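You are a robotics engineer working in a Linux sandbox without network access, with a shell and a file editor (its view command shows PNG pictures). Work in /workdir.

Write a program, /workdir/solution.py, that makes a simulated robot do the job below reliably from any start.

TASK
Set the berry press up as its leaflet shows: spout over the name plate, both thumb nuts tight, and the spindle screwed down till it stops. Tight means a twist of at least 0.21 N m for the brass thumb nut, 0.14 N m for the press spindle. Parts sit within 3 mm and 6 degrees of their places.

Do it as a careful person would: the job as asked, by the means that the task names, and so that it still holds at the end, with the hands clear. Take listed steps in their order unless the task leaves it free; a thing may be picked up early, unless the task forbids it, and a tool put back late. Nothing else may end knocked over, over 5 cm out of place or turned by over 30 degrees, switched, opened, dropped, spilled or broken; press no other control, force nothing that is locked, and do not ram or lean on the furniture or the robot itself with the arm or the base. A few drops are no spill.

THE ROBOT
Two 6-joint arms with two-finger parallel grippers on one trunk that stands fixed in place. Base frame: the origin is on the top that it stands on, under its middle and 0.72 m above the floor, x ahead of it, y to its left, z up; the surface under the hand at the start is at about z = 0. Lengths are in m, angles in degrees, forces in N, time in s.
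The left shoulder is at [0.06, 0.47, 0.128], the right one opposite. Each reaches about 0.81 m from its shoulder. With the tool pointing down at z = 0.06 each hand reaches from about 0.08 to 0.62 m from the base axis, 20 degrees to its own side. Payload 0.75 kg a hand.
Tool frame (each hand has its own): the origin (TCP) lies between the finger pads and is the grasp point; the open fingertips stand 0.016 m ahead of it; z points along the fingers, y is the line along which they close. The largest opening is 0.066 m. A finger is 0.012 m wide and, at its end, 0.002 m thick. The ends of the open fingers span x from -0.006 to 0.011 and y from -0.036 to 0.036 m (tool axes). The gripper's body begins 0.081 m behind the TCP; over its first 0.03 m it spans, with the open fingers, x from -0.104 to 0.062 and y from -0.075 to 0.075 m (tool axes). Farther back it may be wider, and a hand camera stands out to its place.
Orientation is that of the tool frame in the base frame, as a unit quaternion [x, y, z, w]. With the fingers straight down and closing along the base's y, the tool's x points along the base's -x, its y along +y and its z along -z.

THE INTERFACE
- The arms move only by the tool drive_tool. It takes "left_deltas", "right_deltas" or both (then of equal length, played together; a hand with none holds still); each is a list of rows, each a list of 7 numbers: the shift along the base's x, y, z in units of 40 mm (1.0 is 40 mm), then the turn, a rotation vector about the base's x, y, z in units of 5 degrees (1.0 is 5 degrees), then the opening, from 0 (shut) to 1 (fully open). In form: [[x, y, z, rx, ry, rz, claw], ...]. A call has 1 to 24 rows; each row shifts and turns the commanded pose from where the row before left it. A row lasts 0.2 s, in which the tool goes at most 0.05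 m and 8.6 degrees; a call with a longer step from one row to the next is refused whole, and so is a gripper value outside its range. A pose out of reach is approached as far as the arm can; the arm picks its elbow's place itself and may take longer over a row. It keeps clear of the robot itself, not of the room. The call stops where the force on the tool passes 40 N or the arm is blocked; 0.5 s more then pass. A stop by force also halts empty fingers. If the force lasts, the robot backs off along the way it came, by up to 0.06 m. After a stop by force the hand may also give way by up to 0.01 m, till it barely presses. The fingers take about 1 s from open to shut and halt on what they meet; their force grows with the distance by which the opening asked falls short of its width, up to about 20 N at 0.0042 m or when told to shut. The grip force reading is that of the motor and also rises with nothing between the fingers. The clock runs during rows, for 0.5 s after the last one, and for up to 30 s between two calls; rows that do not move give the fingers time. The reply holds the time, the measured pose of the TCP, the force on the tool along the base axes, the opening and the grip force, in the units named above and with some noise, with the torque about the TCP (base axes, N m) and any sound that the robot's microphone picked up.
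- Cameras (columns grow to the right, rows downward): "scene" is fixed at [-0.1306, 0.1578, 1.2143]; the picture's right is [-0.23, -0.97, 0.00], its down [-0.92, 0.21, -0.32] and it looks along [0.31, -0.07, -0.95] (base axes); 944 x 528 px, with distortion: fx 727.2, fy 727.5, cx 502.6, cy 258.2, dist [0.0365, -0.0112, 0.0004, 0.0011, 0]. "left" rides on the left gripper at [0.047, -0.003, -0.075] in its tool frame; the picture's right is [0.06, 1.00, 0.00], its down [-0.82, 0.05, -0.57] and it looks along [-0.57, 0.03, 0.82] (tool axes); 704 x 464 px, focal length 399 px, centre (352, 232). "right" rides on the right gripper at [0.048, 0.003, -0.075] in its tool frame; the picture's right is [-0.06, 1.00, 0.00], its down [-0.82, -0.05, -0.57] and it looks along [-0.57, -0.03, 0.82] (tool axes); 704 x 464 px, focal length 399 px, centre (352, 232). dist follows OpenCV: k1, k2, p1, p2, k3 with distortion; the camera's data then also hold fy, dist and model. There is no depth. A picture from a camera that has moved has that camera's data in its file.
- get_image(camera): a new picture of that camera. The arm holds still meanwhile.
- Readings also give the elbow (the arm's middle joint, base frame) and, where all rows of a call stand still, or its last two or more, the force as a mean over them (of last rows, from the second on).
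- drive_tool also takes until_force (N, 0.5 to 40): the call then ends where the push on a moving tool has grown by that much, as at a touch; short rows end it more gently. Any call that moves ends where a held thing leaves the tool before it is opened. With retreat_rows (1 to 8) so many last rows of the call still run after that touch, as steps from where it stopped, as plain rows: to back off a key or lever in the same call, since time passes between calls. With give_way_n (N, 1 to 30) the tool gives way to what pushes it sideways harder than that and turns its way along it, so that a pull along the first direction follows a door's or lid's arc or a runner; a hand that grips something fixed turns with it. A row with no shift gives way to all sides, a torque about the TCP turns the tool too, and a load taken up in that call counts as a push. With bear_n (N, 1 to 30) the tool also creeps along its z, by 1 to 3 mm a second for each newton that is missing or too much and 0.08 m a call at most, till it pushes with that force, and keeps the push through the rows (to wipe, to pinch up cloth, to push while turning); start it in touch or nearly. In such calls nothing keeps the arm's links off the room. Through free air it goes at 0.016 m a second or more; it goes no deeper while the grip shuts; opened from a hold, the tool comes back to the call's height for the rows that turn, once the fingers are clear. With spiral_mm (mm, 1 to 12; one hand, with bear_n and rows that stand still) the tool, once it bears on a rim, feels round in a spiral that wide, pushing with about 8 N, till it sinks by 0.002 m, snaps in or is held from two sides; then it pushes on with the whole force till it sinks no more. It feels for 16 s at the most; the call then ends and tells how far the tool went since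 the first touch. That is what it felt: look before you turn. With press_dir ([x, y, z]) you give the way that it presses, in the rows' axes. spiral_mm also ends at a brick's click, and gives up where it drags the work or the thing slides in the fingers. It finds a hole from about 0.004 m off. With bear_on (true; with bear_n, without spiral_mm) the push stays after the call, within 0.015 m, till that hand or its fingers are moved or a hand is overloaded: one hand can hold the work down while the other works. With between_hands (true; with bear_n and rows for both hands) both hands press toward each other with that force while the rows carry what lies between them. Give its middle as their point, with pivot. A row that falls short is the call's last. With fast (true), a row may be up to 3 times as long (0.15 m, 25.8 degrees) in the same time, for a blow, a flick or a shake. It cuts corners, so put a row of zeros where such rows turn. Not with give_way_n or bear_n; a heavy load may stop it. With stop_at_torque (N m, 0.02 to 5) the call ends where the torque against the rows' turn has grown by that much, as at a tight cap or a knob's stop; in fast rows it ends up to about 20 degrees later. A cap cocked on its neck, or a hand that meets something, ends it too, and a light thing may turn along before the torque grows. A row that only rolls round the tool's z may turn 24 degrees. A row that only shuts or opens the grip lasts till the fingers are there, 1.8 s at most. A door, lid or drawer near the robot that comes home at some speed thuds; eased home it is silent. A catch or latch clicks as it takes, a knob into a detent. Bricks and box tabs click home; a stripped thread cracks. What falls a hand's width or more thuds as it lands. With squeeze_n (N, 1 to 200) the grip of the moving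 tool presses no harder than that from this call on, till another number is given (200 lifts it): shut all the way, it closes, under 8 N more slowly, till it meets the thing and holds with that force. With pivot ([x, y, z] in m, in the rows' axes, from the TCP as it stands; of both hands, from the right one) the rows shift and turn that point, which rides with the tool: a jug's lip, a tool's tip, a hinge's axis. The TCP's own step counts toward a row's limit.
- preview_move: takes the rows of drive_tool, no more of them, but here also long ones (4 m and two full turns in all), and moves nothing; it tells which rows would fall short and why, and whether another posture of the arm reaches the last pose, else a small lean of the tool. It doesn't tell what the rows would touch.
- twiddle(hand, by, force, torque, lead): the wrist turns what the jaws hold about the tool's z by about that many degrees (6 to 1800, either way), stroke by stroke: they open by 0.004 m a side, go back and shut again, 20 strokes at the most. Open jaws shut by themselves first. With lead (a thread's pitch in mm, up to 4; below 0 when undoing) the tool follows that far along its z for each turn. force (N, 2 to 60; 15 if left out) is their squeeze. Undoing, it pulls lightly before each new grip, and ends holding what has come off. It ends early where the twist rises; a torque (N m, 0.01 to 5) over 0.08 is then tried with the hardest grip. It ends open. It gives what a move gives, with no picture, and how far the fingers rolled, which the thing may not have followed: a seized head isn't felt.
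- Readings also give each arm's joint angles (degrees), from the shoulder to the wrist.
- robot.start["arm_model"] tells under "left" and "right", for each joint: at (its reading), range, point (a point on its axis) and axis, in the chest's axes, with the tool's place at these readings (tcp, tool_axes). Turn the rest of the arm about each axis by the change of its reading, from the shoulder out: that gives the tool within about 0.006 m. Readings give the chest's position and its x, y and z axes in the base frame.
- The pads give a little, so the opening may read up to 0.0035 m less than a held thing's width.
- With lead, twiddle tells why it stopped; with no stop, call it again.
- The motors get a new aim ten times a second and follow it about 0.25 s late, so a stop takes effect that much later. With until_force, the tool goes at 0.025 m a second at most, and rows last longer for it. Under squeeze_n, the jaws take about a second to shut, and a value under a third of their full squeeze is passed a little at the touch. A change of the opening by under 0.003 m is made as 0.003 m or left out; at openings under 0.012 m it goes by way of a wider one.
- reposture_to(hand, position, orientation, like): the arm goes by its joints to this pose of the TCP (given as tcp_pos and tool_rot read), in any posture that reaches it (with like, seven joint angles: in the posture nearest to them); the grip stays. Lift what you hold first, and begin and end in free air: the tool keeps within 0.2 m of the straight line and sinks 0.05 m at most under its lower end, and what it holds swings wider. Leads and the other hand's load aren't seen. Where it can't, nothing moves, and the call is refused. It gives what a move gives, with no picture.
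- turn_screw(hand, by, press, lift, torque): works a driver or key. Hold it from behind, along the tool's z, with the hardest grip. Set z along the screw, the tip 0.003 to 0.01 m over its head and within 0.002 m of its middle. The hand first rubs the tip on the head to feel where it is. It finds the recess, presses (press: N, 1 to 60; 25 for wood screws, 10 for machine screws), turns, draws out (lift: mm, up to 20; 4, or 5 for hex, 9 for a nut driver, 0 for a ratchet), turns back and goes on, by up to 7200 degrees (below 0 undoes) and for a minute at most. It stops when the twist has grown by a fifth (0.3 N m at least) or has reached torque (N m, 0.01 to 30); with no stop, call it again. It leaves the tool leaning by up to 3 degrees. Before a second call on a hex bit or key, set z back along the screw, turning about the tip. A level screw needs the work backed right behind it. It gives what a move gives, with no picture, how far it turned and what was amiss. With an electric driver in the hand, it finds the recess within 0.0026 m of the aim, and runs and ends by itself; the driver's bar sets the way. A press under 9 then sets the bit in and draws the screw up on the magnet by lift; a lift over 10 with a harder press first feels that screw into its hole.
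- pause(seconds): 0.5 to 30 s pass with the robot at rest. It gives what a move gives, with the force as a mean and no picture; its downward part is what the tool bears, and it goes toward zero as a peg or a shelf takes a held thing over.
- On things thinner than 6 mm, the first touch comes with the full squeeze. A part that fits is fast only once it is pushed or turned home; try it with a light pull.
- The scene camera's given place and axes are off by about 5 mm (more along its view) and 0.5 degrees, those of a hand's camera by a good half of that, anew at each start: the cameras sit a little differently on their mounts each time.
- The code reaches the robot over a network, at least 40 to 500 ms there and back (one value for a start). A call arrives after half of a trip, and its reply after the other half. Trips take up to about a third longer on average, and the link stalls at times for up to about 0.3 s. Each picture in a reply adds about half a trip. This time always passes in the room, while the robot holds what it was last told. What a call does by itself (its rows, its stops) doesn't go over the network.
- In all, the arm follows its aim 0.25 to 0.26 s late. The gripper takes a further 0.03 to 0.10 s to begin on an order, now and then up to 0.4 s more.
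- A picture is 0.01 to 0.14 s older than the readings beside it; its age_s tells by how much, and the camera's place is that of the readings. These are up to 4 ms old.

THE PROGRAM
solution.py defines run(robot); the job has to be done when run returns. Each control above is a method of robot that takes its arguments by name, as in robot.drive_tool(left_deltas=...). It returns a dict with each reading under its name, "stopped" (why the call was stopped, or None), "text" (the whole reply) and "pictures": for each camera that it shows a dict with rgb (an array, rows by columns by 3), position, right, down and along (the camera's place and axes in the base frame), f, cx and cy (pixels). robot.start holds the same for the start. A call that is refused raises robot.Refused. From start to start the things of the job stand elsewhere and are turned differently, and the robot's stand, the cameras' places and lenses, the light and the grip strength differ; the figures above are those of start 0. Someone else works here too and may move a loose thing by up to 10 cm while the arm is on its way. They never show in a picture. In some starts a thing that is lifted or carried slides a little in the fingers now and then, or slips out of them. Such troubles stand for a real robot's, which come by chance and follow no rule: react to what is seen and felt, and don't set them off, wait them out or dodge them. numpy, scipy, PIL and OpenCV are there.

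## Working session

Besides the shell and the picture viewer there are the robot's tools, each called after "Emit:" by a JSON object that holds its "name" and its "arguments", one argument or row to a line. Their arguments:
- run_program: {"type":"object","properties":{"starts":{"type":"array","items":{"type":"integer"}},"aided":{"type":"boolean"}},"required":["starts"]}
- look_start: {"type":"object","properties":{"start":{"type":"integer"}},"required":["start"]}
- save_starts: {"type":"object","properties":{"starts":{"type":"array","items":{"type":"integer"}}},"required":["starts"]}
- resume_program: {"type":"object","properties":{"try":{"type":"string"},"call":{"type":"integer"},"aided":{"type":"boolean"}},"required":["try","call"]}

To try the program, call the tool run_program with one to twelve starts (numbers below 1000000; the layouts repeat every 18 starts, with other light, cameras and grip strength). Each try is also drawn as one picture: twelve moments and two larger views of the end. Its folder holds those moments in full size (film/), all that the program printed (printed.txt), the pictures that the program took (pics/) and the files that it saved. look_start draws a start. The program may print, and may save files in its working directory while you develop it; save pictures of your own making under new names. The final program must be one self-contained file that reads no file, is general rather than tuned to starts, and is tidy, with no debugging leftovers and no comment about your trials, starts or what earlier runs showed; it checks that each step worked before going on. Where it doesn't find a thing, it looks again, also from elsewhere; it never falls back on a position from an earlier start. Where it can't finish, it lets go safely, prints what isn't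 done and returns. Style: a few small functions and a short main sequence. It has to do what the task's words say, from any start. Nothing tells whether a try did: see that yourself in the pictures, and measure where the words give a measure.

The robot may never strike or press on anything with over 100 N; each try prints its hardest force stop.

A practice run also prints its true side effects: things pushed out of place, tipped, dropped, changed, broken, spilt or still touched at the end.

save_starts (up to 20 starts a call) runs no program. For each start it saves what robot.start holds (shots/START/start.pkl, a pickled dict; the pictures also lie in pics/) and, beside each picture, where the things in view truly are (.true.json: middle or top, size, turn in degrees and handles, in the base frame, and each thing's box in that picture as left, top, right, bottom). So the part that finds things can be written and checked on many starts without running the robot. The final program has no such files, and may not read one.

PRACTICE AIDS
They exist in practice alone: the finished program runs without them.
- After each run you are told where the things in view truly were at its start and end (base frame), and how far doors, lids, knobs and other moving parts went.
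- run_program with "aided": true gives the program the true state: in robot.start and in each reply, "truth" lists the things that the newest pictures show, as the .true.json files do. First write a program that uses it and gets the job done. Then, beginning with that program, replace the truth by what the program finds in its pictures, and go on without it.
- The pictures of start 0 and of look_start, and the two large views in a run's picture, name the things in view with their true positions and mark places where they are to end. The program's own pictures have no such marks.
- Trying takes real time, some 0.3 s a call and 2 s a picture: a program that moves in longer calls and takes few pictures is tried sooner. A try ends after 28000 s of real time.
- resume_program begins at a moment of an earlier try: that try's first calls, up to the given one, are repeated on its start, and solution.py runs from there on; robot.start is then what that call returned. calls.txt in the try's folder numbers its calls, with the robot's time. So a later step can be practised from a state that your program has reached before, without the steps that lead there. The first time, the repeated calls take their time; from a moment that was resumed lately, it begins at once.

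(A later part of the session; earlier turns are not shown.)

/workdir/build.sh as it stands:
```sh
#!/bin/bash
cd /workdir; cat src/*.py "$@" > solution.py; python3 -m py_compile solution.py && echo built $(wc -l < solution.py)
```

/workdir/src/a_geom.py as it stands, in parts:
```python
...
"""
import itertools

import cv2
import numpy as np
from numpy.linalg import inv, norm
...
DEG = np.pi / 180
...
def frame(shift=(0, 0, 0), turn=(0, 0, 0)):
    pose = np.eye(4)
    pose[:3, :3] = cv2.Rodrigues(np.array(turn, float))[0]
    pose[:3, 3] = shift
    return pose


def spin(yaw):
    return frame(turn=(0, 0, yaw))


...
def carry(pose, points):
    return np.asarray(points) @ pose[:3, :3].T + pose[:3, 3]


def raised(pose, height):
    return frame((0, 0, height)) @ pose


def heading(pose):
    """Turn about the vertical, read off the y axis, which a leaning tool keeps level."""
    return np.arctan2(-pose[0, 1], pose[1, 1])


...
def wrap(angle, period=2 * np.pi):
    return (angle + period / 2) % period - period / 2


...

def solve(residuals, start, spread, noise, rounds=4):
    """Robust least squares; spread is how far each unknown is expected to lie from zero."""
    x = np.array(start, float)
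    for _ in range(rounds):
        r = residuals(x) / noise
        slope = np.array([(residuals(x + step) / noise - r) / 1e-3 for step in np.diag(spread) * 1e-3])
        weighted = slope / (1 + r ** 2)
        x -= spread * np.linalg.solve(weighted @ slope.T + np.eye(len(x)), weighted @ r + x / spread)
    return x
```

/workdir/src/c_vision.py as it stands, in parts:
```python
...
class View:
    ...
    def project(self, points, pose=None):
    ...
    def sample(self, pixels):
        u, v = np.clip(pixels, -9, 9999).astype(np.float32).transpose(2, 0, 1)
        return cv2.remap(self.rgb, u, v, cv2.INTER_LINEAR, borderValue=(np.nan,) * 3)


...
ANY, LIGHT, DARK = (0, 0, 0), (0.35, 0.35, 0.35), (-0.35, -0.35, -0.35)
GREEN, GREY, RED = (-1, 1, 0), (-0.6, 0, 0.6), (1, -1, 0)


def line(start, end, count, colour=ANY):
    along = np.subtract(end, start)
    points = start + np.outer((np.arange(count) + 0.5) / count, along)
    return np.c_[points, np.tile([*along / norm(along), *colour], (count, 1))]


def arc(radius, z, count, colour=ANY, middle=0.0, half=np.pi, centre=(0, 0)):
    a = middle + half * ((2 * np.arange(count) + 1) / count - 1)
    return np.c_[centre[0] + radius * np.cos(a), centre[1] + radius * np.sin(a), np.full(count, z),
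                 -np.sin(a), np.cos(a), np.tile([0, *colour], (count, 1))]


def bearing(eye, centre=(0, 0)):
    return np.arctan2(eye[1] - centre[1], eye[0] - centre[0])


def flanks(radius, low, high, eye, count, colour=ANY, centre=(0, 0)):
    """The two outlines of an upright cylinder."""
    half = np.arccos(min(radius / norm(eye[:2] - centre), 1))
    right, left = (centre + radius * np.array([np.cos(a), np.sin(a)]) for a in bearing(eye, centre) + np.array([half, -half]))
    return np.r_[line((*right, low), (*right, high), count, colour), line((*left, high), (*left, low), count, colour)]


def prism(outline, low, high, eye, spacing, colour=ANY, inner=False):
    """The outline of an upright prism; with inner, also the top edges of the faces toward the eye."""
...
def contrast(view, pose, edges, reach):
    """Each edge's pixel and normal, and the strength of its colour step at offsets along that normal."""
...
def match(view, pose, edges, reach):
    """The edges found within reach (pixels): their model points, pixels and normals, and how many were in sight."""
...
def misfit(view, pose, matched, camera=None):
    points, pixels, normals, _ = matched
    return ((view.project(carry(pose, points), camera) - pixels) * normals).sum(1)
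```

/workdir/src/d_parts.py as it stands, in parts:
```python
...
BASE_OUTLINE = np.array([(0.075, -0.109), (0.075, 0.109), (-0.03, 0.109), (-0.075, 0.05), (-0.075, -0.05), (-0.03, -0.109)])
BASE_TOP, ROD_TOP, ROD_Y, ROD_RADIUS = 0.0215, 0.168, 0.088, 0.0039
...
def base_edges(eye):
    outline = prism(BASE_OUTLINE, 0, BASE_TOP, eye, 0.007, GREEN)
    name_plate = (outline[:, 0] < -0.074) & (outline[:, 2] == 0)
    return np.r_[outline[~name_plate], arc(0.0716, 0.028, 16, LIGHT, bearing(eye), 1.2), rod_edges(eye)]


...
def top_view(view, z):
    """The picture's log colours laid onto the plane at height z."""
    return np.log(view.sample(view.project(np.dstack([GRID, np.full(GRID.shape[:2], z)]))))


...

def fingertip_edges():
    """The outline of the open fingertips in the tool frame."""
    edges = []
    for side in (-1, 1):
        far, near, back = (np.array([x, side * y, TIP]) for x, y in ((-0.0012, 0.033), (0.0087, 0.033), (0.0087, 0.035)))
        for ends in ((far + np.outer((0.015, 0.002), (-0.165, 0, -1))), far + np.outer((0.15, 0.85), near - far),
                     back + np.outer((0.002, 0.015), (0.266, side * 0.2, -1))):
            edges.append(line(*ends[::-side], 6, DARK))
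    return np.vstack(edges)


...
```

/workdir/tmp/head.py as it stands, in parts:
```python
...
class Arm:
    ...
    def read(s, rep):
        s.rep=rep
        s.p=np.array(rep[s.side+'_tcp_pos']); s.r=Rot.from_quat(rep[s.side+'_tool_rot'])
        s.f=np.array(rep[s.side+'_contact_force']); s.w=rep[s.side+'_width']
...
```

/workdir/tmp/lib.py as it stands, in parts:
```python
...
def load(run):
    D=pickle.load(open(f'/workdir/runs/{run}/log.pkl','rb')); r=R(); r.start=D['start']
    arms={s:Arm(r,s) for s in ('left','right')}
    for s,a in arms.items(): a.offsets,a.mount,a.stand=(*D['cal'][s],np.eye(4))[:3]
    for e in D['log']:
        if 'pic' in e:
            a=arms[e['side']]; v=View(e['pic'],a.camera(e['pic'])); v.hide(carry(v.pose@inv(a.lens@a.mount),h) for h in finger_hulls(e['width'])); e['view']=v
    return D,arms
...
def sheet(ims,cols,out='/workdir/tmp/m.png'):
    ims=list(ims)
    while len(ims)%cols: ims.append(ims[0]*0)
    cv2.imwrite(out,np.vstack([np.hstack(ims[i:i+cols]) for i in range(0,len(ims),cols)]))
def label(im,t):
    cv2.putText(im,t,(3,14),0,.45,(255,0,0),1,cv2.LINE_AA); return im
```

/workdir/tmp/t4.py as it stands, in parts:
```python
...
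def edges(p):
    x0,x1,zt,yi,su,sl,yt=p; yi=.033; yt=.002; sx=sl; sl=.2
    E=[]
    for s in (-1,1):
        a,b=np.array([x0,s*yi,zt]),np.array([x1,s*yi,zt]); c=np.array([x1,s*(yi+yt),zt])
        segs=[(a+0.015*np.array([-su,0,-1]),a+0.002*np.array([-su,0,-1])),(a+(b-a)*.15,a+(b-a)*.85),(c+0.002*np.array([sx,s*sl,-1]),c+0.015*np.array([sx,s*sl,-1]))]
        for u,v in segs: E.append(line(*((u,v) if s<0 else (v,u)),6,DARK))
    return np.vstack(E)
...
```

Emit:
{"name": "run_program", "arguments": {
  "starts": [2,5,6,7,12,14],
  "aided": true
}}

```text
start 2: the program ran to its end; ended at 120 s after 67 calls; force stops 0; side effects: none; picture: runs/008_start2/film.png
truly, at the start (base frame, m): juice pan middle [0.177, 0.124, 0.013], turned -126.0 degrees; slatted press drum middle [0.301, 0.391, 0.038], turned -73.0 degrees; pressing plate middle [0.444, 0.274, 0.018], turned -105.0 degrees; pressure block middle [0.413, 0.131, 0.02], turned -51.0 degrees; red yoke middle [0.113, -0.181, 0.012], turned -118.0 degrees; oak column middle [0.32, -0.255, 0.082], turned -97.0 degrees; oak column middle [0.313, -0.315, 0.082], turned -97.0 degrees; press spindle middle [0.303, -0.399, 0.047], turned -97.0 degrees; brass thumb nut middle [0.214, -0.256, 0.008], turned -72.0 degrees; brass thumb nut middle [0.174, -0.354, 0.008], turned -91.0 degrees; spindle holder middle [0.311, -0.33, 0.023], turned -97.0 degrees; carousel leaflet middle [0.463, -0.487, 0.133], turned 80.0 degrees
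truly, at the end (base frame, m): juice pan middle [0.177, 0.124, 0.013], turned -126.0 degrees; slatted press drum middle [0.301, 0.391, 0.038], turned -73.0 degrees; pressing plate middle [0.444, 0.274, 0.018], turned -105.0 degrees; pressure block middle [0.413, 0.131, 0.02], turned -51.0 degrees; red yoke middle [0.113, -0.181, 0.012], turned -118.0 degrees; oak column middle [0.32, -0.255, 0.082], turned -97.0 degrees; oak column middle [0.313, -0.315, 0.082], turned -97.0 degrees; press spindle middle [0.303, -0.399, 0.047], turned -97.0 degrees; brass thumb nut middle [0.214, -0.256, 0.008], turned -72.0 degrees; brass thumb nut middle [0.174, -0.354, 0.008], turned -91.0 degrees; carousel leaflet middle [0.463, -0.487, 0.133], turned 80.0 degrees; spindle holder middle [0.311, -0.33, 0.023], turned -97.0 degrees
base [ 0.2694 -0.029   0.      0.      0.     -0.1902] 0.7280783582089553 41.5
[-0.91 -0.34 -0.47  0.13 -2.09 -4.12] [-1.7 -5.6  2.2]
[-2.03  0.03  0.05  3.41  1.91 -0.59] [ 1.5 -0.5 -0.9]

start 5: the program ran to its end; ended at 132 s after 69 calls; force stops 0; side effects: none; picture: runs/008_start5/film.png
truly, at the start (base frame, m): juice pan middle [0.158, 0.201, 0.013], turned -124.0 degrees; slatted press drum middle [0.255, 0.431, 0.038], turned -90.0 degrees; pressing plate middle [0.431, 0.355, 0.018], turned -103.0 degrees; pressure block middle [0.451, 0.158, 0.02], turned -81.0 degrees; red yoke middle [0.116, -0.214, 0.012], turned -91.0 degrees; oak column middle [0.346, -0.251, 0.082], turned -93.0 degrees; oak column middle [0.343, -0.311, 0.082], turned -93.0 degrees; press spindle middle [0.338, -0.396, 0.047], turned -93.0 degrees; brass thumb nut middle [0.257, -0.186, 0.008], turned -114.0 degrees; brass thumb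 nut middle [0.176, -0.301, 0.008], turned -80.0 degrees; spindle holder middle [0.342, -0.326, 0.023], turned -93.0 degrees; carousel leaflet middle [0.502, -0.428, 0.133], turned 85.0 degrees
truly, at the end (base frame, m): juice pan middle [0.158, 0.201, 0.013], turned -124.0 degrees; slatted press drum middle [0.255, 0.431, 0.038], turned -90.0 degrees; pressing plate middle [0.431, 0.355, 0.018], turned -103.0 degrees; pressure block middle [0.451, 0.158, 0.02], turned -81.0 degrees; red yoke middle [0.116, -0.214, 0.012], turned -91.0 degrees; oak column middle [0.346, -0.251, 0.082], turned -93.0 degrees; oak column middle [0.343, -0.311, 0.082], turned -93.0 degrees; press spindle middle [0.338, -0.396, 0.047], turned -93.0 degrees; brass thumb nut middle [0.257, -0.186, 0.008], turned -114.0 degrees; brass thumb nut middle [0.176, -0.301, 0.008], turned -80.0 degrees; carousel leaflet middle [0.502, -0.428, 0.133], turned 85.0 degrees; spindle holder middle [0.342, -0.326, 0.023], turned -93.0 degrees; press leaflet middle [0.597, 0.407, 0.133], turned -95.0 degrees
base [ 0.271   0.0142  0.      0.      0.     -0.0975] 0.7799522673031026 44.1
[ 0.47 -0.13 -0.28 -1.24  0.61  3.14] [-0.4 -3.6  0.6]
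[ 0.15  0.05  0.01 -1.09  0.91  0.37] [ 2.4  0.7 -6.5]

start 6: the program ran to its end; ended at 141 s after 67 calls; force stops 0; side effects: none; picture: runs/008_start6/film.png
truly, at the start (base frame, m): juice pan middle [0.137, 0.166, 0.013], turned -91.0 degrees; slatted press drum middle [0.216, 0.419, 0.038], turned -119.0 degrees; pressing plate middle [0.303, 0.22, 0.018], turned -99.0 degrees; pressure block middle [0.439, 0.134, 0.02], turned -124.0 degrees; red yoke middle [0.133, -0.23, 0.012], turned -111.0 degrees; oak column middle [0.324, -0.256, 0.082], turned -106.0 degrees; oak column middle [0.307, -0.314, 0.082], turned -106.0 degrees; press spindle middle [0.283, -0.396, 0.047], turned -106.0 degrees; brass thumb nut middle [0.257, -0.172, 0.008], turned -111.0 degrees; brass thumb nut middle [0.227, -0.242, 0.008], turned -132.0 degrees; carousel leaflet middle [0.471, -0.45, 0.133], turned 83.0 degrees; spindle holder middle [0.303, -0.329, 0.023], turned -106.0 degrees; green cross middle [0.656, -0.413, 0.006], turned 128.0 degrees; sheep turntable middle [0.677, -0.255, 0.084], turned 83.0 degrees
truly, at the end (base frame, m): juice pan middle [0.137, 0.166, 0.013], turned -91.0 degrees; slatted press drum middle [0.216, 0.419, 0.038], turned -119.0 degrees; pressing plate middle [0.303, 0.22, 0.018], turned -99.0 degrees; pressure block middle [0.439, 0.134, 0.02], turned -124.0 degrees; red yoke middle [0.133, -0.23, 0.012], turned -111.0 degrees; oak column middle [0.324, -0.256, 0.082], turned -106.0 degrees; oak column middle [0.307, -0.314, 0.082], turned -106.0 degrees; press spindle middle [0.283, -0.396, 0.047], turned -106.0 degrees; brass thumb nut middle [0.257, -0.172, 0.008], turned -111.0 degrees; brass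 thumb nut middle [0.227, -0.242, 0.008], turned -132.0 degrees; carousel leaflet middle [0.471, -0.45, 0.133], turned 83.0 degrees; spindle holder middle [0.303, -0.329, 0.023], turned -106.0 degrees; press leaflet middle [0.598, 0.381, 0.133], turned -97.0 degrees
base [ 0.2587  0.0021  0.      0.      0.     -0.1298] 0.738404452690167 48.5
[ 0.95  0.3  -0.72 -1.91  1.08 -0.29] [ 0.2 -2.   1.5]
[ 0.41 -0.18  0.16 -1.16 -0.85  0.35] [-1.7  3.8 -2.7]

start 7: the program ran to its end; ended at 121 s after 69 calls; force stops 0; side effects: none; picture: runs/008_start7/film.png
truly, at the start (base frame, m): juice pan middle [0.119, 0.168, 0.013], turned -114.0 degrees; slatted press drum middle [0.282, 0.393, 0.038], turned -123.0 degrees; pressing plate middle [0.381, 0.367, 0.018], turned -91.0 degrees; pressure block middle [0.35, 0.163, 0.02], turned -52.0 degrees; red yoke middle [0.1, -0.171, 0.012], turned -103.0 degrees; oak column middle [0.34, -0.237, 0.082], turned -87.0 degrees; oak column middle [0.343, -0.296, 0.082], turned -87.0 degrees; press spindle middle [0.347, -0.381, 0.047], turned -87.0 degrees; brass thumb nut middle [0.24, -0.217, 0.008], turned -90.0 degrees; brass thumb nut middle [0.18, -0.286, 0.008], turned -67.0 degrees; spindle holder middle [0.343, -0.311, 0.023], turned -87.0 degrees; carousel leaflet middle [0.528, -0.417, 0.133], turned 90.0 degrees
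truly, at the end (base frame, m): juice pan middle [0.119, 0.168, 0.013], turned -114.0 degrees; slatted press drum middle [0.282, 0.393, 0.038], turned -123.0 degrees; pressing plate middle [0.381, 0.367, 0.018], turned -91.0 degrees; pressure block middle [0.35, 0.163, 0.02], turned -52.0 degrees; red yoke middle [0.1, -0.171, 0.012], turned -103.0 degrees; oak column middle [0.34, -0.237, 0.082], turned -87.0 degrees; oak column middle [0.343, -0.296, 0.082], turned -87.0 degrees; press spindle middle [0.347, -0.381, 0.047], turned -87.0 degrees; brass thumb nut middle [0.24, -0.217, 0.008], turned -90.0 degrees; brass thumb nut middle [0.18, -0.286, 0.008], turned -67.0 degrees; spindle holder middle [0.343, -0.311, 0.023], turned -87.0 degrees; carousel leaflet middle [0.528, -0.417, 0.133], turned 90.0 degrees; press leaflet middle [0.543, 0.423, 0.133], turned -90.0 degrees
base [0.2501 0.0058 0.     0.     0.     0.0141] 0.6782690498588899 40.8
[-1.64  0.21  0.18  5.95  0.56  3.86] [-1.7  0.8  2.9]
[-0.27  0.08 -0.09  3.06  0.24  0.1 ] [0.9 0.4 1.8]

start 12: the program ran to its end; ended at 109 s after 67 calls; force stops 0; side effects: none; picture: runs/008_start12/film.png
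truly, at the start (base frame, m): juice pan middle [0.107, 0.227, 0.013], turned -105.0 degrees; slatted press drum middle [0.234, 0.434, 0.038], turned -72.0 degrees; pressing plate middle [0.372, 0.339, 0.018], turned -87.0 degrees; pressure block middle [0.37, 0.22, 0.02], turned -45.0 degrees; red yoke middle [0.121, -0.177, 0.012], turned -94.0 degrees; oak column middle [0.366, -0.192, 0.082], turned -86.0 degrees; oak column middle [0.37, -0.252, 0.082], turned -86.0 degrees; press spindle middle [0.377, -0.337, 0.047], turned -86.0 degrees; brass thumb nut middle [0.296, -0.234, 0.008], turned -72.0 degrees; brass thumb nut middle [0.28, -0.178, 0.008], turned -72.0 degrees; spindle holder middle [0.371, -0.267, 0.023], turned -86.0 degrees; carousel leaflet middle [0.535, -0.402, 0.133], turned 92.0 degrees
truly, at the end (base frame, m): juice pan middle [0.107, 0.227, 0.013], turned -105.0 degrees; slatted press drum middle [0.234, 0.434, 0.038], turned -72.0 degrees; pressing plate middle [0.372, 0.339, 0.018], turned -87.0 degrees; pressure block middle [0.37, 0.22, 0.02], turned -45.0 degrees; red yoke middle [0.121, -0.177, 0.012], turned -94.0 degrees; oak column middle [0.366, -0.192, 0.082], turned -86.0 degrees; oak column middle [0.37, -0.252, 0.082], turned -86.0 degrees; press spindle middle [0.377, -0.337, 0.047], turned -86.0 degrees; brass thumb nut middle [0.296, -0.234, 0.008], turned -72.0 degrees; brass thumb nut middle [0.28, -0.178, 0.008], turned -72.0 degrees; press leaflet middle [0.529, 0.438, 0.133], turned -88.0 degrees; carousel leaflet middle [0.535, -0.402, 0.133], turned 92.0 degrees; spindle holder middle [0.371, -0.267, 0.023], turned -86.0 degrees
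base [0.254  0.0096 0.     0.     0.     0.0258] 0.7641073080481036 38.1
[ 0.16  0.03 -0.06 -0.84 -0.51  0.9 ] [ 1.5 -0.2 -0.7]
[-0.58  0.6   0.4   1.37 -0.56  4.31] [-0.8 -0.4 -2.2]

start 14: the program ran to its end; ended at 120 s after 69 calls; force stops 0; side effects: none; picture: runs/008_start14/film.png
truly, at the start (base frame, m): juice pan middle [0.209, 0.195, 0.013], turned -94.0 degrees; slatted press drum middle [0.29, 0.416, 0.038], turned -115.0 degrees; pressing plate middle [0.377, 0.361, 0.018], turned -104.0 degrees; pressure block middle [0.343, 0.258, 0.02], turned -96.0 degrees; red yoke middle [0.193, -0.24, 0.012], turned -75.0 degrees; oak column middle [0.38, -0.222, 0.082], turned -98.0 degrees; oak column middle [0.371, -0.282, 0.082], turned -98.0 degrees; press spindle middle [0.359, -0.366, 0.047], turned -98.0 degrees; brass thumb nut middle [0.285, -0.199, 0.008], turned -92.0 degrees; brass thumb nut middle [0.276, -0.329, 0.008], turned -91.0 degrees; spindle holder middle [0.369, -0.297, 0.023], turned -98.0 degrees; carousel leaflet middle [0.534, -0.405, 0.133], turned 90.0 degrees
truly, at the end (base frame, m): juice pan middle [0.209, 0.195, 0.013], turned -94.0 degrees; slatted press drum middle [0.29, 0.416, 0.038], turned -115.0 degrees; pressing plate middle [0.377, 0.361, 0.018], turned -104.0 degrees; pressure block middle [0.343, 0.258, 0.02], turned -96.0 degrees; red yoke middle [0.193, -0.24, 0.012], turned -75.0 degrees; oak column middle [0.38, -0.222, 0.082], turned -98.0 degrees; oak column middle [0.371, -0.282, 0.082], turned -98.0 degrees; press spindle middle [0.359, -0.366, 0.047], turned -98.0 degrees; brass thumb nut middle [0.285, -0.199, 0.008], turned -92.0 degrees; brass thumb nut middle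 [0.276, -0.329, 0.008], turned -91.0 degrees; spindle holder middle [0.369, -0.297, 0.023], turned -98.0 degrees; carousel leaflet middle [0.534, -0.405, 0.133], turned 90.0 degrees; press leaflet middle [0.551, 0.435, 0.133], turned -90.0 degrees
base [ 0.2598  0.0144  0.      0.      0.     -0.0027] 0.724671669793621 41.9
[ 0.18 -0.34  0.51 -0.6  -0.08  1.41] [1.2 0.3 3. ]
[-0.93 -0.02  0.04  1.83  1.34  2.59] [ 0.2  2.4 -1.6]
```

```bash
cd /workdir && cat > tmp/t6.py <<'E'
exec(open('/workdir/tmp/lib.py').read())
import glob,warnings; warnings.simplefilter('ignore')
ims=[]; C={}
spots={'pan':(.004,.03),'drum':(.05,.025),'plate':(.01,.03),'block':(.04,.004),'yoke':(.016,None),'nut':(.015,.008),'column':(.138,.007),'spindle':(.09,.008),'holder':(.026,None),'leaflet':(0,None)}
for run in sorted(glob.glob('runs/00[78]*')):
    D,arms=load(run[5:]); V=[e['view'] for e in D['log'] if e['tag']=='survey']
    g=[e for e in D['log'] if e['tag']=='go']; print(run,np.percentile([norm(e['d'])*1e3 for e in g],[50,90,100]),np.percentile([norm(e['miss'])/DEG for e in g],[50,90,100]))
    T=np.nanmedian([top_view(v,0.005) for v in V],axis=0)
    im=np.clip(np.nan_to_num(np.exp(T))*[190,160,100],0,255).astype(np.uint8)[::-1,::-1,::-1].copy(); ims.append(label(im,run))
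sheet(ims,2)
E
python3 tmp/t6.py
```

```text
runs/007_start0 [2.5947 5.2692 7.29  ] [1.075  1.7871 2.4996]
runs/007_start15 [2.5131 4.8685 8.3095] [0.938  1.3465 2.523 ]
runs/008_start12 [2.7122 4.4307 9.3748] [0.5888 1.3379 2.6448]
runs/008_start14 [3.0636 4.7705 8.6123] [0.6655 1.227  2.2365]
runs/008_start2 [3.0594 6.7553 9.0853] [0.664  1.2646 2.2151]
runs/008_start5 [2.8762 5.1976 8.0092] [0.5843 1.2593 2.2612]
runs/008_start6 [3.5515 6.4913 9.9112] [0.6125 1.1861 2.3198]
runs/008_start7 [2.699  5.2947 7.0011] [0.6188 1.1729 2.1598]
```

View /workdir/tmp/m.png

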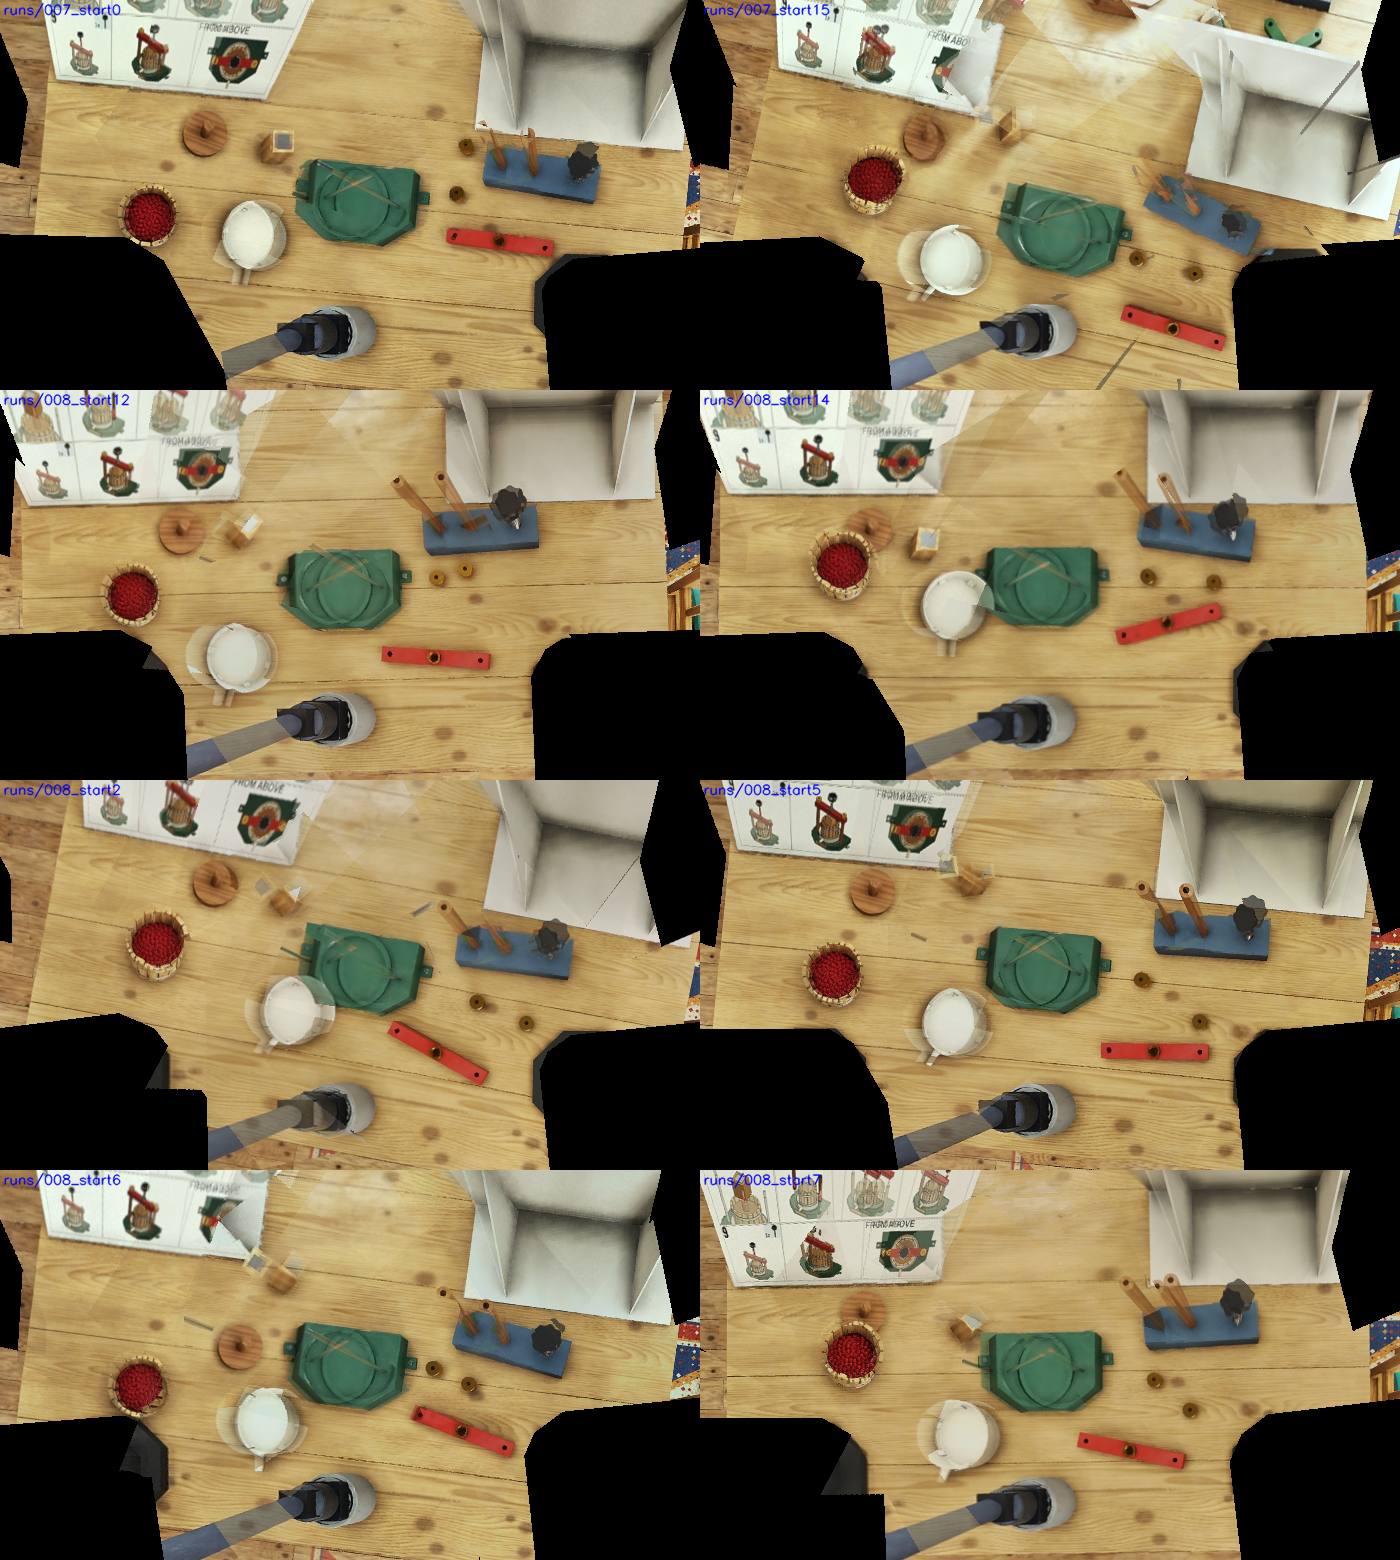

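```bash
cd /workdir && python3 - <<'E'
s=open('src/d_parts.py').read()
a=s.index("GRID = "); 
cal=s[s.index("def fingertip_edges"):]
open('src/e_find.py','w').write('''# ---------------------------------------------------------------- finding things

CELL = 0.002
GRID = np.stack(np.meshgrid(np.arange(-0.12, 0.66, CELL), np.arange(-0.7, 0.7, CELL), indexing="ij"), -1)


def likeness(views, z, tint):
    """How much each cell of the plane at height z looks like the tint, as the mean over the views that show it."""
    plane = np.dstack([GRID, np.full(GRID.shape[:2], z)])
    red, green, blue = np.log([view.sample(view.project(plane)) for view in views]).transpose(3, 0, 1, 2)
    alike = 1
    for value, (low, high) in zip((red - green, blue - green, green), tint):
        alike = alike * np.clip(0.5 + np.minimum(value - low, high - value) / 0.12, 0, 1)
    return np.nansum(alike, axis=0) / np.maximum(np.isfinite(alike).sum(0), 1)


def stamp(outline, yaw, half):
    cells = carry(spin(yaw), np.c_[outline, 0 * outline[:, 0]])[:, 1::-1] / CELL + half
    return cv2.fillPoly(np.zeros((2 * half + 1,) * 2, np.float32), [(cells * 16).round().astype(np.int32)], 1, shift=4)


def patches(views, z, tint, outline, yaws=(0,), count=1):
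    """The poses at which a patch of this tint and outline stands out most, each with its score."""
    alike = likeness(views, z, tint).astype(np.float32)
    scores = []
    for yaw in yaws:
        inside = stamp(outline, yaw, int(norm(outline, axis=1).max() / CELL) + 8)
        border = cv2.dilate(inside, np.ones((11, 11))) - cv2.dilate(inside, np.ones((3, 3)))
        scores.append(cv2.filter2D(alike, -1, inside / inside.sum() - border / border.sum()))
    best, turn = np.max(scores, axis=0), np.argmax(scores, axis=0)
    found = []
    for _ in range(count):
        cell = np.unravel_index(best.argmax(), best.shape)
        found.append((frame((*GRID[cell], 0), (0, 0, yaws[turn[cell]])), best[cell]))
        best[norm(GRID - GRID[cell], axis=-1) < 0.025] = -1
    return found


def evidence(edges, views, pose, reach=0.0):
    """How clearly the edges in sight show at this pose, from 0 to 1."""
    seen = []
    for view in views:
        eye = carry(inv(pose), view.pose[:3, 3])
        slack = max(1, round(reach * view.picture["f"] / norm(eye)))
        strength = contrast(view, pose, edges(eye), slack)[3]
        seen.append(strength[np.isfinite(strength).all(1)].max(1))
    seen = np.concatenate(seen)
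    return np.clip(seen / 0.035, 0, 1).sum() / max(len(seen), 25)


def refine(edges, views, pose, about, spread, reach=0.005):
    """Fits a pose to its edges; spread is how far it may shift and turn in the frame about."""
    def moved(x):
        return about @ frame(x[:3], x[3:]) @ inv(about) @ pose

    x = np.zeros(6)
    for share in (1, 0.6, 0.35, 0.2):
        eyes = [carry(inv(moved(x)), view.pose[:3, 3]) for view in views]
        matches = [match(view, moved(x), edges(eye), max(2.5, share * reach * view.picture["f"] / norm(eye)))
                   for view, eye in zip(views, eyes)]
        x = solve(lambda x: np.concatenate([misfit(view, moved(x), found) for view, found in zip(views, matches)]),
                  x, spread, noise=0.6 + 2.5 * share, rounds=2)
    return moved(x)


def locate(edges, views, guesses, spread, about=None):
    """Refines the most promising guesses; gives the best pose and its evidence."""
    guesses = sorted(guesses, key=lambda pose: -evidence(edges, views, pose, 0.002))[:4]
    poses = [refine(edges, views, pose, pose if about is None else about, np.array(spread)) for pose in guesses]
    return max(((pose, evidence(edges, views, pose)) for pose in poses), key=lambda found: found[1])


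def around(pose, reach, step, yaws=(0,)):
    shifts = np.arange(-reach, reach + step / 2, step)
    return [frame((x, y, 0)) @ pose @ spin(yaw) for x in shifts for y in shifts for yaw in yaws]


STANDING = (0.01, 0.01, 0.001, 0.002, 0.002, 0.1)


def search(part, views):
    """The places where such a part seems to stand, the likeliest first."""
    found = []
    yaws = np.arange(0, part.period, min(part.period / 4, 8 * DEG))
    for pose, score in patches(views, part.rest + part.face_z, part.tint, part.face, yaws if part is YOKE else (0,), 4):
        pose = raised(pose, part.rest)
        near = sorted(views, key=lambda view: -evidence(part.edges, [view], pose, 0.004))[:2]
        pose, _ = locate(part.edges, near, around(pose, 0.004, 0.004), STANDING)
        pose, clear = locate(part.edges, near, around(pose, 0, 1, yaws), STANDING)
        found.append((pose, score, clear))
    return sorted(found, key=lambda entry: -entry[1] - entry[2])


def rough_base(view, yaws):
    return patches([view], 0.018, BASE_GREEN, BASE_OUTLINE, yaws)[0]


'''+cal)
s=s[:a]+'''def pan_edges(eye):
    root, mouth = np.array([(-0.072, 0, 0.0137), (-0.095, 0, 0.0128)])
    side = np.cross(mouth - root, eye - root)
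    side *= 0.0055 / norm(side)
    spout = np.r_[line(root + side, mouth + side, 9, WHITE), line(mouth - side, root - side, 9, WHITE)]
    return np.r_[arc(0.0665, 0.027, 48, WHITE), near_arc(0.061, 0.003, eye, 10, ANY, 0.7), spout]


def drum_edges(eye):
    ends = [carry(spin(slat * 20 * DEG), [(0.046, side * 0.0068, 0.075), (0.05, side * 0.0068, 0.075)][::-side])
            for slat in range(18) for side in (-1, 1)]
    rims = [line(*carry(spin(slat * 20 * DEG), [(0.0447, -0.006, 0.075), (0.0447, 0.006, 0.075)]), 3, DARK) for slat in range(18)]
    hoops = [near_arc(0.0522, z, eye, 12, ANY, 0.7) for z in (0.067, 0.0585, 0.0155, 0.0095)]
    return np.vstack([line(*end, 1, LIGHT) for end in ends] + rims + hoops + [far_arc(0.0512, 0.075, eye, 24)])


def plate_edges(eye):
    return np.r_[far_arc(0.0435, 0.0098, eye, 30, BROWN), near_arc(0.0435, 0, eye, 20, BROWN),
                 near_arc(0.0435, 0.0098, eye, 16, LIGHT, 1.0), near_arc(0.0108, 0.0098, eye, 8, DARK)]


def block_edges(eye):
    steel, wood = oblong(0.014, 0.014), oblong(0.021, 0.021)
    return np.r_[prism(steel, 0.04, 0.04, eye, 0.003, GREY), prism(wood, 0, 0.0392, eye, 0.005, inner=True)]


def column_edges(eye):
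    return np.r_[flanks(0.0098, 0.004, 0.108, eye, 18), near_arc(0.0098, 0.0003, eye, 10, ANY, 1.1),
                 arc(0.0044, 0.112, 14 * (eye[2] > 0.14), DARK), far_arc(0.0095, 0.112, eye, 8 * (eye[2] > 0.12), ANY, 1.2)]


def yoke_edges(eye):
    holes = [arc(0.0046, 0.016, 12, DARK, centre=(0, y)) for y in (-ROD_Y, ROD_Y)]
    return np.vstack([prism(oblong(0.015, 0.104), 0, 0.016, eye, 0.007, RED, inner=True), *holes])


def nut_edges(eye):
    return np.r_[far_arc(0.0143, 0.015, eye, 24, BRASS, 1.4), arc(0.0041, 0.015, 14, DARK),
                 near_arc(0.0146, 0.004, eye, 14, BRASS), flanks(0.0146, 0.005, 0.013, eye, 4, BRASS)]


def spindle_edges(eye):
    lobes = circle(0.0238 + 0.0016 * np.cos(8 * np.linspace(0, 2 * np.pi, 48, endpoint=False)), 48)
    return prism(lobes, 0.073, 0.085, eye, 1, DARK)


# A tint gives the ranges of red over green, blue over green, and green, as logarithms relative to the wood.
ALL = (-9, 9)
BASE_GREEN, HOLDER_BLUE = ((-9, -0.35), (-9, 0.62), ALL), ((-9, -0.3), (0.62, 9), ALL)
PAPER = ((-0.35, 0), (0.22, 0.7), (-0.4, 9))


@dataclass(eq=False)
class Part:
    name: str
    edges: Callable
    tint: tuple
    face: np.ndarray  # the outline of the patch that has this tint
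    face_z: float
    period: float  # it looks the same when turned by this
    rest: float = 0.0  # the height of its foot as it is laid out


PAN = Part("pan", pan_edges, PAPER, circle(0.063), 0.02, 360 * DEG)
DRUM = Part("drum", drum_edges, ((0.7, 9), ALL, (-9, -1.3)), circle(0.04), 0.055, 20 * DEG)
PLATE = Part("plate", plate_edges, ((0.15, 0.7), (-0.5, 0.2), (-1.3, -0.1)), circle(0.042), 0.01, 1 * DEG)
BLOCK = Part("block", block_edges, ((-0.45, -0.03), (0.2, 0.9), ALL), circle(0.012), 0.04, 90 * DEG)
COLUMN = Part("column", column_edges, ((0.1, 0.9), ALL, ALL), circle(0.009), 0.112, 1 * DEG, 0.026)
YOKE = Part("yoke", yoke_edges, ((0.7, 9), ALL, ALL), oblong(0.015, 0.104), 0.016, 180 * DEG)
NUT = Part("nut", nut_edges, ((-0.1, 0.7), (-9, -0.3), ALL), circle(0.013), 0.013, 1 * DEG)
SPINDLE = Part("spindle", spindle_edges, ((-0.45, 0.1), (0.1, 0.9), (-9, -0.5)), circle(0.023), 0.082, 45 * DEG, 0.004)


'''
open('src/d_parts.py','w').write(s)
s=open('src/c_vision.py').read()
s=s.replace("GREEN, GREY, RED = (-1, 1, 0), (-0.6, 0, 0.6), (1, -1, 0)","GREEN, GREY, RED = (-1, 1, 0), (-0.6, 0, 0.6), (1, -1, 0)\nWHITE, BROWN, BRASS = (0, 0, 0.7), (0.3, -0.8, -0.2), (0.2, 0, -1)")
s=s.replace("def flanks(",'''def near_arc(radius, z, eye, count, colour=ANY, half=1.2):
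    return arc(radius, z, count, colour, bearing(eye), half)


def far_arc(radius, z, eye, count, colour=ANY, half=1.6):
    return arc(radius, z, count, colour, bearing(eye) + np.pi, half)


def flanks(''')
s=s.replace("arc(0.0716, 0.028, 16, LIGHT, bearing(eye), 1.2)","near_arc(0.0716, 0.028, eye, 16, LIGHT)")
open('src/c_vision.py','w').write(s)
s=open('src/a_geom.py').read()
s=s.replace("import itertools\n","import itertools\nfrom dataclasses import dataclass\nfrom typing import Callable\n")
s=s.replace("def solve(",'''def circle(radius, count=24):
    angles = np.linspace(0, 2 * np.pi, count, endpoint=False)
    return np.c_[radius * np.cos(angles), radius * np.sin(angles)]


def oblong(half_x, half_y):
    return np.array([(1, -1), (1, 1), (-1, 1), (-1, -1)]) * (half_x, half_y)


def solve(''')
open('src/a_geom.py','w').write(s)
E
./build.sh; cat > tmp/t7.py <<'E'
exec(open('/workdir/tmp/lib.py').read())
import glob
P={'pan':PAN,'drum':DRUM,'plate':PLATE,'block':BLOCK,'column':COLUMN,'yoke':YOKE,'nut':NUT,'spindle':SPINDLE}
Ds={run:load(run[5:])[0] for run in sorted(glob.glob('runs/00[78]*'))}
for n in sys.argv[1:]:
  for run,D in Ds.items():
    part=P[n]; side='left' if n in('pan','drum','plate','block') else 'right'
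    V=[e['view'] for e in D['log'] if e['tag']=='survey' and e['side']==side]
    T=[t for t in D['things'] if t['name'].split()[-1]==n and t['centre'][0]<.47]; t0=time.time()
    out=[]
    for pose,s,c in search(part,V):
        d=[norm(pose[:2,3]-t['centre'][:2]) for t in T]; t=T[int(np.argmin(d))]
        out.append((f"OK {min(d)*1e3:2.0f} y{wrap(heading(pose)-(t['yaw']+90)*DEG,part.period)/DEG:3.0f}" if min(d)<.03 else f"({pose[0,3]:.2f},{pose[1,3]:.2f})")+f" {s:.2f} {c:.2f}")
    print(n,run[14:],' | '.join(out),f'{time.time()-t0:.1f}s')
E
(python3 tmp/t7.py pan drum plate block > tmp/a.txt &  python3 tmp/t7.py column yoke nut spindle > tmp/b.txt; wait; cat tmp/a.txt tmp/b.txt)
```

```text
built 597
pan 0 OK 16 y  1 0.69 0.95 | OK 29 y  7 0.42 0.52 | OK 11 y148 0.43 0.40 | (0.20,0.18) 0.40 0.37 0.6s
pan 15 OK 19 y  5 0.67 0.92 | (0.34,-0.31) 0.56 0.62 | (0.36,-0.29) 0.56 0.49 | (0.16,0.20) 0.44 0.40 0.6s
pan 12 OK 17 y  6 0.69 0.89 | OK 13 y149 0.45 0.36 | (0.14,0.23) 0.45 0.35 | OK 10 y -6 0.39 0.35 0.6s
pan 14 OK 13 y  1 0.66 0.89 | OK 27 y  9 0.41 0.50 | OK  3 y-86 0.42 0.46 | (0.23,0.17) 0.41 0.41 0.6s
pan 2 OK 17 y  1 0.66 1.00 | OK  8 y -1 0.44 0.60 | (0.43,-0.31) 0.42 0.62 | (0.59,-0.10) 0.43 0.36 0.6s
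pan 5 OK 15 y  1 0.70 1.00 | OK 24 y 10 0.43 0.49 | OK  3 y 90 0.43 0.43 | (0.19,0.18) 0.40 0.36 0.6s
pan 6 OK 16 y  1 0.66 1.00 | OK  3 y-95 0.43 0.44 | (0.17,0.18) 0.41 0.39 | (0.17,0.14) 0.41 0.29 0.6s
pan 7 OK  8 y 24 0.80 0.97 | (0.15,0.16) 0.48 0.43 | OK 26 y-56 0.50 0.34 | (0.15,0.19) 0.39 0.32 0.6s
drum 0 OK  6 y  6 0.93 0.81 | OK 22 y -5 0.31 0.65 | OK 29 y -1 0.30 0.59 | OK 23 y  7 0.30 0.54 1.2s
drum 15 OK  9 y -0 0.92 0.76 | OK 29 y  3 0.29 0.64 | OK 25 y -2 0.32 0.59 | OK 18 y -1 0.30 0.56 1.2s
drum 12 OK  3 y -7 0.94 0.80 | OK 26 y  4 0.33 0.55 | OK 26 y  1 0.30 0.54 | OK 25 y  4 0.28 0.48 1.2s
drum 14 OK  1 y -6 0.92 0.83 | OK 29 y  7 0.30 0.62 | OK 21 y  5 0.32 0.55 | OK 21 y  6 0.29 0.52 1.2s
drum 2 OK  9 y -2 0.89 0.80 | (0.33,0.37) 0.26 0.64 | OK 24 y  3 0.30 0.56 | OK 26 y  9 0.30 0.49 1.2s
drum 5 OK  2 y -6 0.91 0.81 | OK 24 y -1 0.31 0.55 | OK 21 y  8 0.29 0.57 | (0.24,0.45) 0.28 0.54 1.2s
drum 6 OK  1 y 10 0.93 0.83 | (0.19,0.44) 0.29 0.63 | OK 21 y -6 0.31 0.56 | OK 19 y  8 0.29 0.51 1.2s
drum 7 OK  9 y -3 0.88 0.80 | OK 17 y -6 0.27 0.69 | OK 28 y -8 0.29 0.58 | OK 28 y  2 0.30 0.57 1.2s
plate 0 OK  7 y  0 0.89 0.93 | OK 11 y -0 0.30 0.42 | (0.41,0.28) 0.31 0.33 | OK 15 y -0 0.32 0.25 0.4s
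plate 15 OK  9 y  0 0.77 0.86 | (0.66,-0.15) 0.42 0.48 | (0.66,-0.13) 0.39 0.43 | OK 30 y -0 0.35 0.41 0.4s
plate 12 OK  3 y -0 0.73 0.80 | OK 25 y -0 0.34 0.35 | OK 25 y  0 0.35 0.33 | OK 24 y  0 0.32 0.19 0.4s
plate 14 OK  2 y  0 0.68 0.62 | OK 30 y  0 0.35 0.33 | OK 25 y  0 0.27 0.32 | OK 24 y  0 0.28 0.29 0.4s
plate 2 OK  8 y -0 0.82 0.88 | (0.47,0.25) 0.33 0.41 | (0.48,0.28) 0.32 0.38 | OK 12 y  0 0.35 0.28 0.4s
plate 5 OK  2 y -0 0.81 0.93 | (0.46,0.37) 0.32 0.43 | (0.46,0.16) 0.39 0.30 | OK 14 y  0 0.31 0.31 0.4s
plate 6 OK  0 y -0 0.80 0.93 | (0.27,0.24) 0.33 0.30 | OK 23 y -0 0.27 0.31 | OK 24 y -0 0.30 0.24 0.4s
plate 7 OK 11 y -0 0.70 0.70 | OK  7 y  0 0.38 0.42 | (0.35,0.35) 0.27 0.43 | (0.34,0.19) 0.24 0.29 0.4s
block 0 OK  6 y -0 0.89 0.83 | (0.29,-0.24) 0.63 0.62 | (0.27,-0.30) 0.67 0.58 | (0.42,-0.22) 0.57 0.55 0.5s
block 15 (0.27,-0.36) 0.62 0.68 | (0.30,-0.34) 0.57 0.70 | (0.21,-0.42) 0.63 0.55 | (0.40,-0.26) 0.57 0.47 0.5s
block 12 OK  1 y  2 0.64 0.94 | (0.47,-0.16) 0.58 0.58 | (0.41,-0.19) 0.59 0.50 | (0.54,-0.15) 0.58 0.47 0.5s
block 14 OK  2 y -0 0.78 0.91 | (0.45,-0.16) 0.58 0.52 | (0.56,-0.15) 0.58 0.38 | (0.54,-0.18) 0.56 0.24 0.5s
block 2 OK  4 y -2 0.53 0.87 | (0.30,-0.19) 0.55 0.61 | (0.37,-0.29) 0.57 0.56 | (0.45,-0.24) 0.56 0.54 0.5s
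block 5 OK  2 y  0 0.72 0.92 | (0.41,-0.17) 0.72 0.62 | (0.31,-0.26) 0.64 0.62 | (0.32,-0.18) 0.56 0.59 0.5s
block 6 OK  1 y -1 0.61 0.90 | (0.39,-0.19) 0.77 0.55 | (0.30,-0.18) 0.64 0.59 | (0.27,-0.28) 0.61 0.60 0.5s
block 7 OK 11 y -1 0.82 0.91 | (0.33,-0.16) 0.59 0.55 | (0.31,-0.04) 0.56 0.51 | (0.15,0.13) 0.55 0.33 0.5s
column 0 OK 12 y -0 0.70 0.99 | OK  9 y  0 0.64 1.00 | (0.29,-0.29) 0.65 0.57 | (0.34,-0.25) 0.60 0.58 0.5s
column 15 (0.65,-0.43) 0.68 0.81 | (0.64,-0.47) 0.76 0.66 | (0.22,-0.67) 0.66 0.73 | (0.23,-0.63) 0.65 0.47 0.4s
column 12 OK  2 y  0 0.70 1.00 | OK  2 y -0 0.69 1.00 | (0.04,0.04) 0.71 0.70 | (0.21,-0.66) 0.68 0.64 0.4s
column 14 OK  2 y -0 0.80 1.00 | OK  2 y  0 0.75 1.00 | (0.20,-0.65) 0.74 0.53 | (0.25,0.04) 0.69 0.45 0.4s
column 2 OK  2 y  0 0.73 1.00 | OK  3 y -0 0.70 0.99 | (0.37,0.05) 0.66 0.50 | (0.20,-0.64) 0.68 0.46 0.4s
column 5 OK  2 y  0 0.67 1.00 | (0.53,-0.17) 0.66 0.46 | (0.35,-0.22) 0.67 0.44 | (0.56,-0.20) 0.67 0.45 0.4s
column 6 OK  3 y -0 0.66 0.99 | OK  3 y  0 0.63 1.00 | (0.23,-0.68) 0.62 0.80 | (0.01,0.12) 0.63 0.73 0.5s
column 7 OK  5 y -0 0.73 1.00 | OK  7 y  0 0.73 1.00 | (0.31,-0.66) 0.72 0.77 | (0.29,-0.28) 0.66 0.38 0.4s
yoke 0 OK  9 y -1 0.79 1.00 | OK 16 y -1 0.65 0.83 | OK 24 y -1 0.65 0.81 | (0.18,-0.25) 0.55 0.69 0.9s
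yoke 15 OK  2 y  0 0.81 0.98 | OK 20 y  0 0.66 0.79 | OK 18 y  0 0.66 0.76 | (-0.01,-0.29) 0.55 0.79 0.9s
yoke 12 OK  2 y  0 0.82 0.98 | OK 19 y -1 0.67 0.72 | OK 25 y  0 0.67 0.69 | (0.13,-0.13) 0.57 0.63 0.9s
yoke 14 OK  3 y -0 0.84 0.94 | OK 20 y -1 0.68 0.69 | OK 23 y -1 0.67 0.68 | (0.20,-0.29) 0.57 0.66 0.9s
yoke 2 OK  0 y -1 0.87 0.99 | OK 23 y -1 0.70 0.75 | OK 20 y -1 0.71 0.74 | (0.14,-0.13) 0.60 0.68 0.9s
yoke 5 OK  1 y -0 0.86 1.00 | OK 19 y -0 0.70 0.75 | OK 20 y -0 0.69 0.74 | (0.12,-0.17) 0.58 0.64 0.9s
yoke 6 OK  2 y -0 0.86 1.00 | OK 22 y -1 0.69 0.88 | OK 22 y -0 0.70 0.83 | (0.15,-0.19) 0.59 0.77 0.9s
yoke 7 OK  5 y  1 0.84 1.00 | OK 18 y  1 0.68 0.75 | OK 27 y  1 0.68 0.68 | (0.09,-0.22) 0.57 0.69 0.9s
nut 0 OK  6 y  0 0.89 1.00 | OK 10 y  0 0.85 1.00 | (0.25,-0.70) 0.37 0.71 | (0.17,-0.30) 0.35 0.70 0.4s
nut 15 OK  3 y  0 0.89 0.98 | OK  2 y  0 0.81 0.98 | (0.67,-0.12) 0.76 0.77 | (0.00,-0.25) 0.55 0.67 0.4s
nut 12 OK  2 y  0 0.86 1.00 | OK  1 y  0 0.84 1.00 | (0.12,-0.17) 0.46 0.72 | (0.24,-0.65) 0.37 0.64 0.4s
nut 14 OK  3 y  0 0.94 1.00 | OK  2 y  0 0.89 1.00 | (0.19,-0.24) 0.57 0.70 | (0.25,-0.64) 0.30 0.48 0.4s
nut 2 OK  3 y -0 0.95 0.99 | OK  2 y -0 0.93 0.98 | (0.11,-0.18) 0.55 0.73 | (0.45,0.22) 0.45 0.65 0.4s
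nut 5 OK  2 y  0 0.91 1.00 | OK  2 y  0 0.89 1.00 | (0.26,-0.69) 0.46 0.72 | (0.23,-0.70) 0.48 0.45 0.4s
nut 6 OK  3 y  0 0.88 1.00 | OK  3 y  0 0.85 1.00 | (0.14,-0.23) 0.46 0.72 | (0.28,0.17) 0.45 0.73 0.4s
nut 7 OK  4 y -0 0.96 1.00 | OK  6 y  0 0.92 1.00 | (0.10,-0.17) 0.59 0.74 | (0.31,-0.70) 0.43 0.63 0.4s
spindle 0 OK 11 y  1 0.83 1.00 | (0.47,-0.55) 0.66 0.76 | (0.48,-0.38) 0.64 0.65 | (-0.04,0.11) 0.69 0.49 0.8s
spindle 15 OK  4 y  0 0.70 0.89 | (0.01,-0.05) 0.56 0.66 | (-0.00,0.01) 0.51 0.69 | (0.35,-0.58) 0.59 0.47 0.8s
spindle 12 OK  1 y  2 0.64 1.00 | (0.53,-0.49) 0.62 0.72 | (0.53,-0.32) 0.55 0.58 | (0.34,-0.24) 0.49 0.40 0.8s
spindle 14 OK  2 y -1 0.68 1.00 | (0.53,-0.50) 0.66 0.74 | (-0.05,0.13) 0.66 0.51 | (0.53,-0.32) 0.59 0.55 0.8s
spindle 2 OK  4 y -1 0.62 0.99 | (0.48,-0.41) 0.66 0.62 | (0.08,0.24) 0.53 0.68 | (-0.04,0.13) 0.58 0.45 0.8s
spindle 5 OK  2 y  0 0.71 1.00 | (0.49,-0.52) 0.51 0.71 | (-0.05,0.15) 0.68 0.51 | (0.51,-0.35) 0.53 0.62 0.8s
spindle 6 OK  3 y  0 0.81 1.00 | (0.48,-0.37) 0.58 0.69 | (0.47,-0.54) 0.57 0.57 | (-0.09,0.21) 0.55 0.47 0.8s
spindle 7 OK  5 y  1 0.73 0.97 | (0.53,-0.50) 0.60 0.73 | (0.52,-0.33) 0.63 0.61 | (0.08,0.25) 0.60 0.60 0.8s
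```

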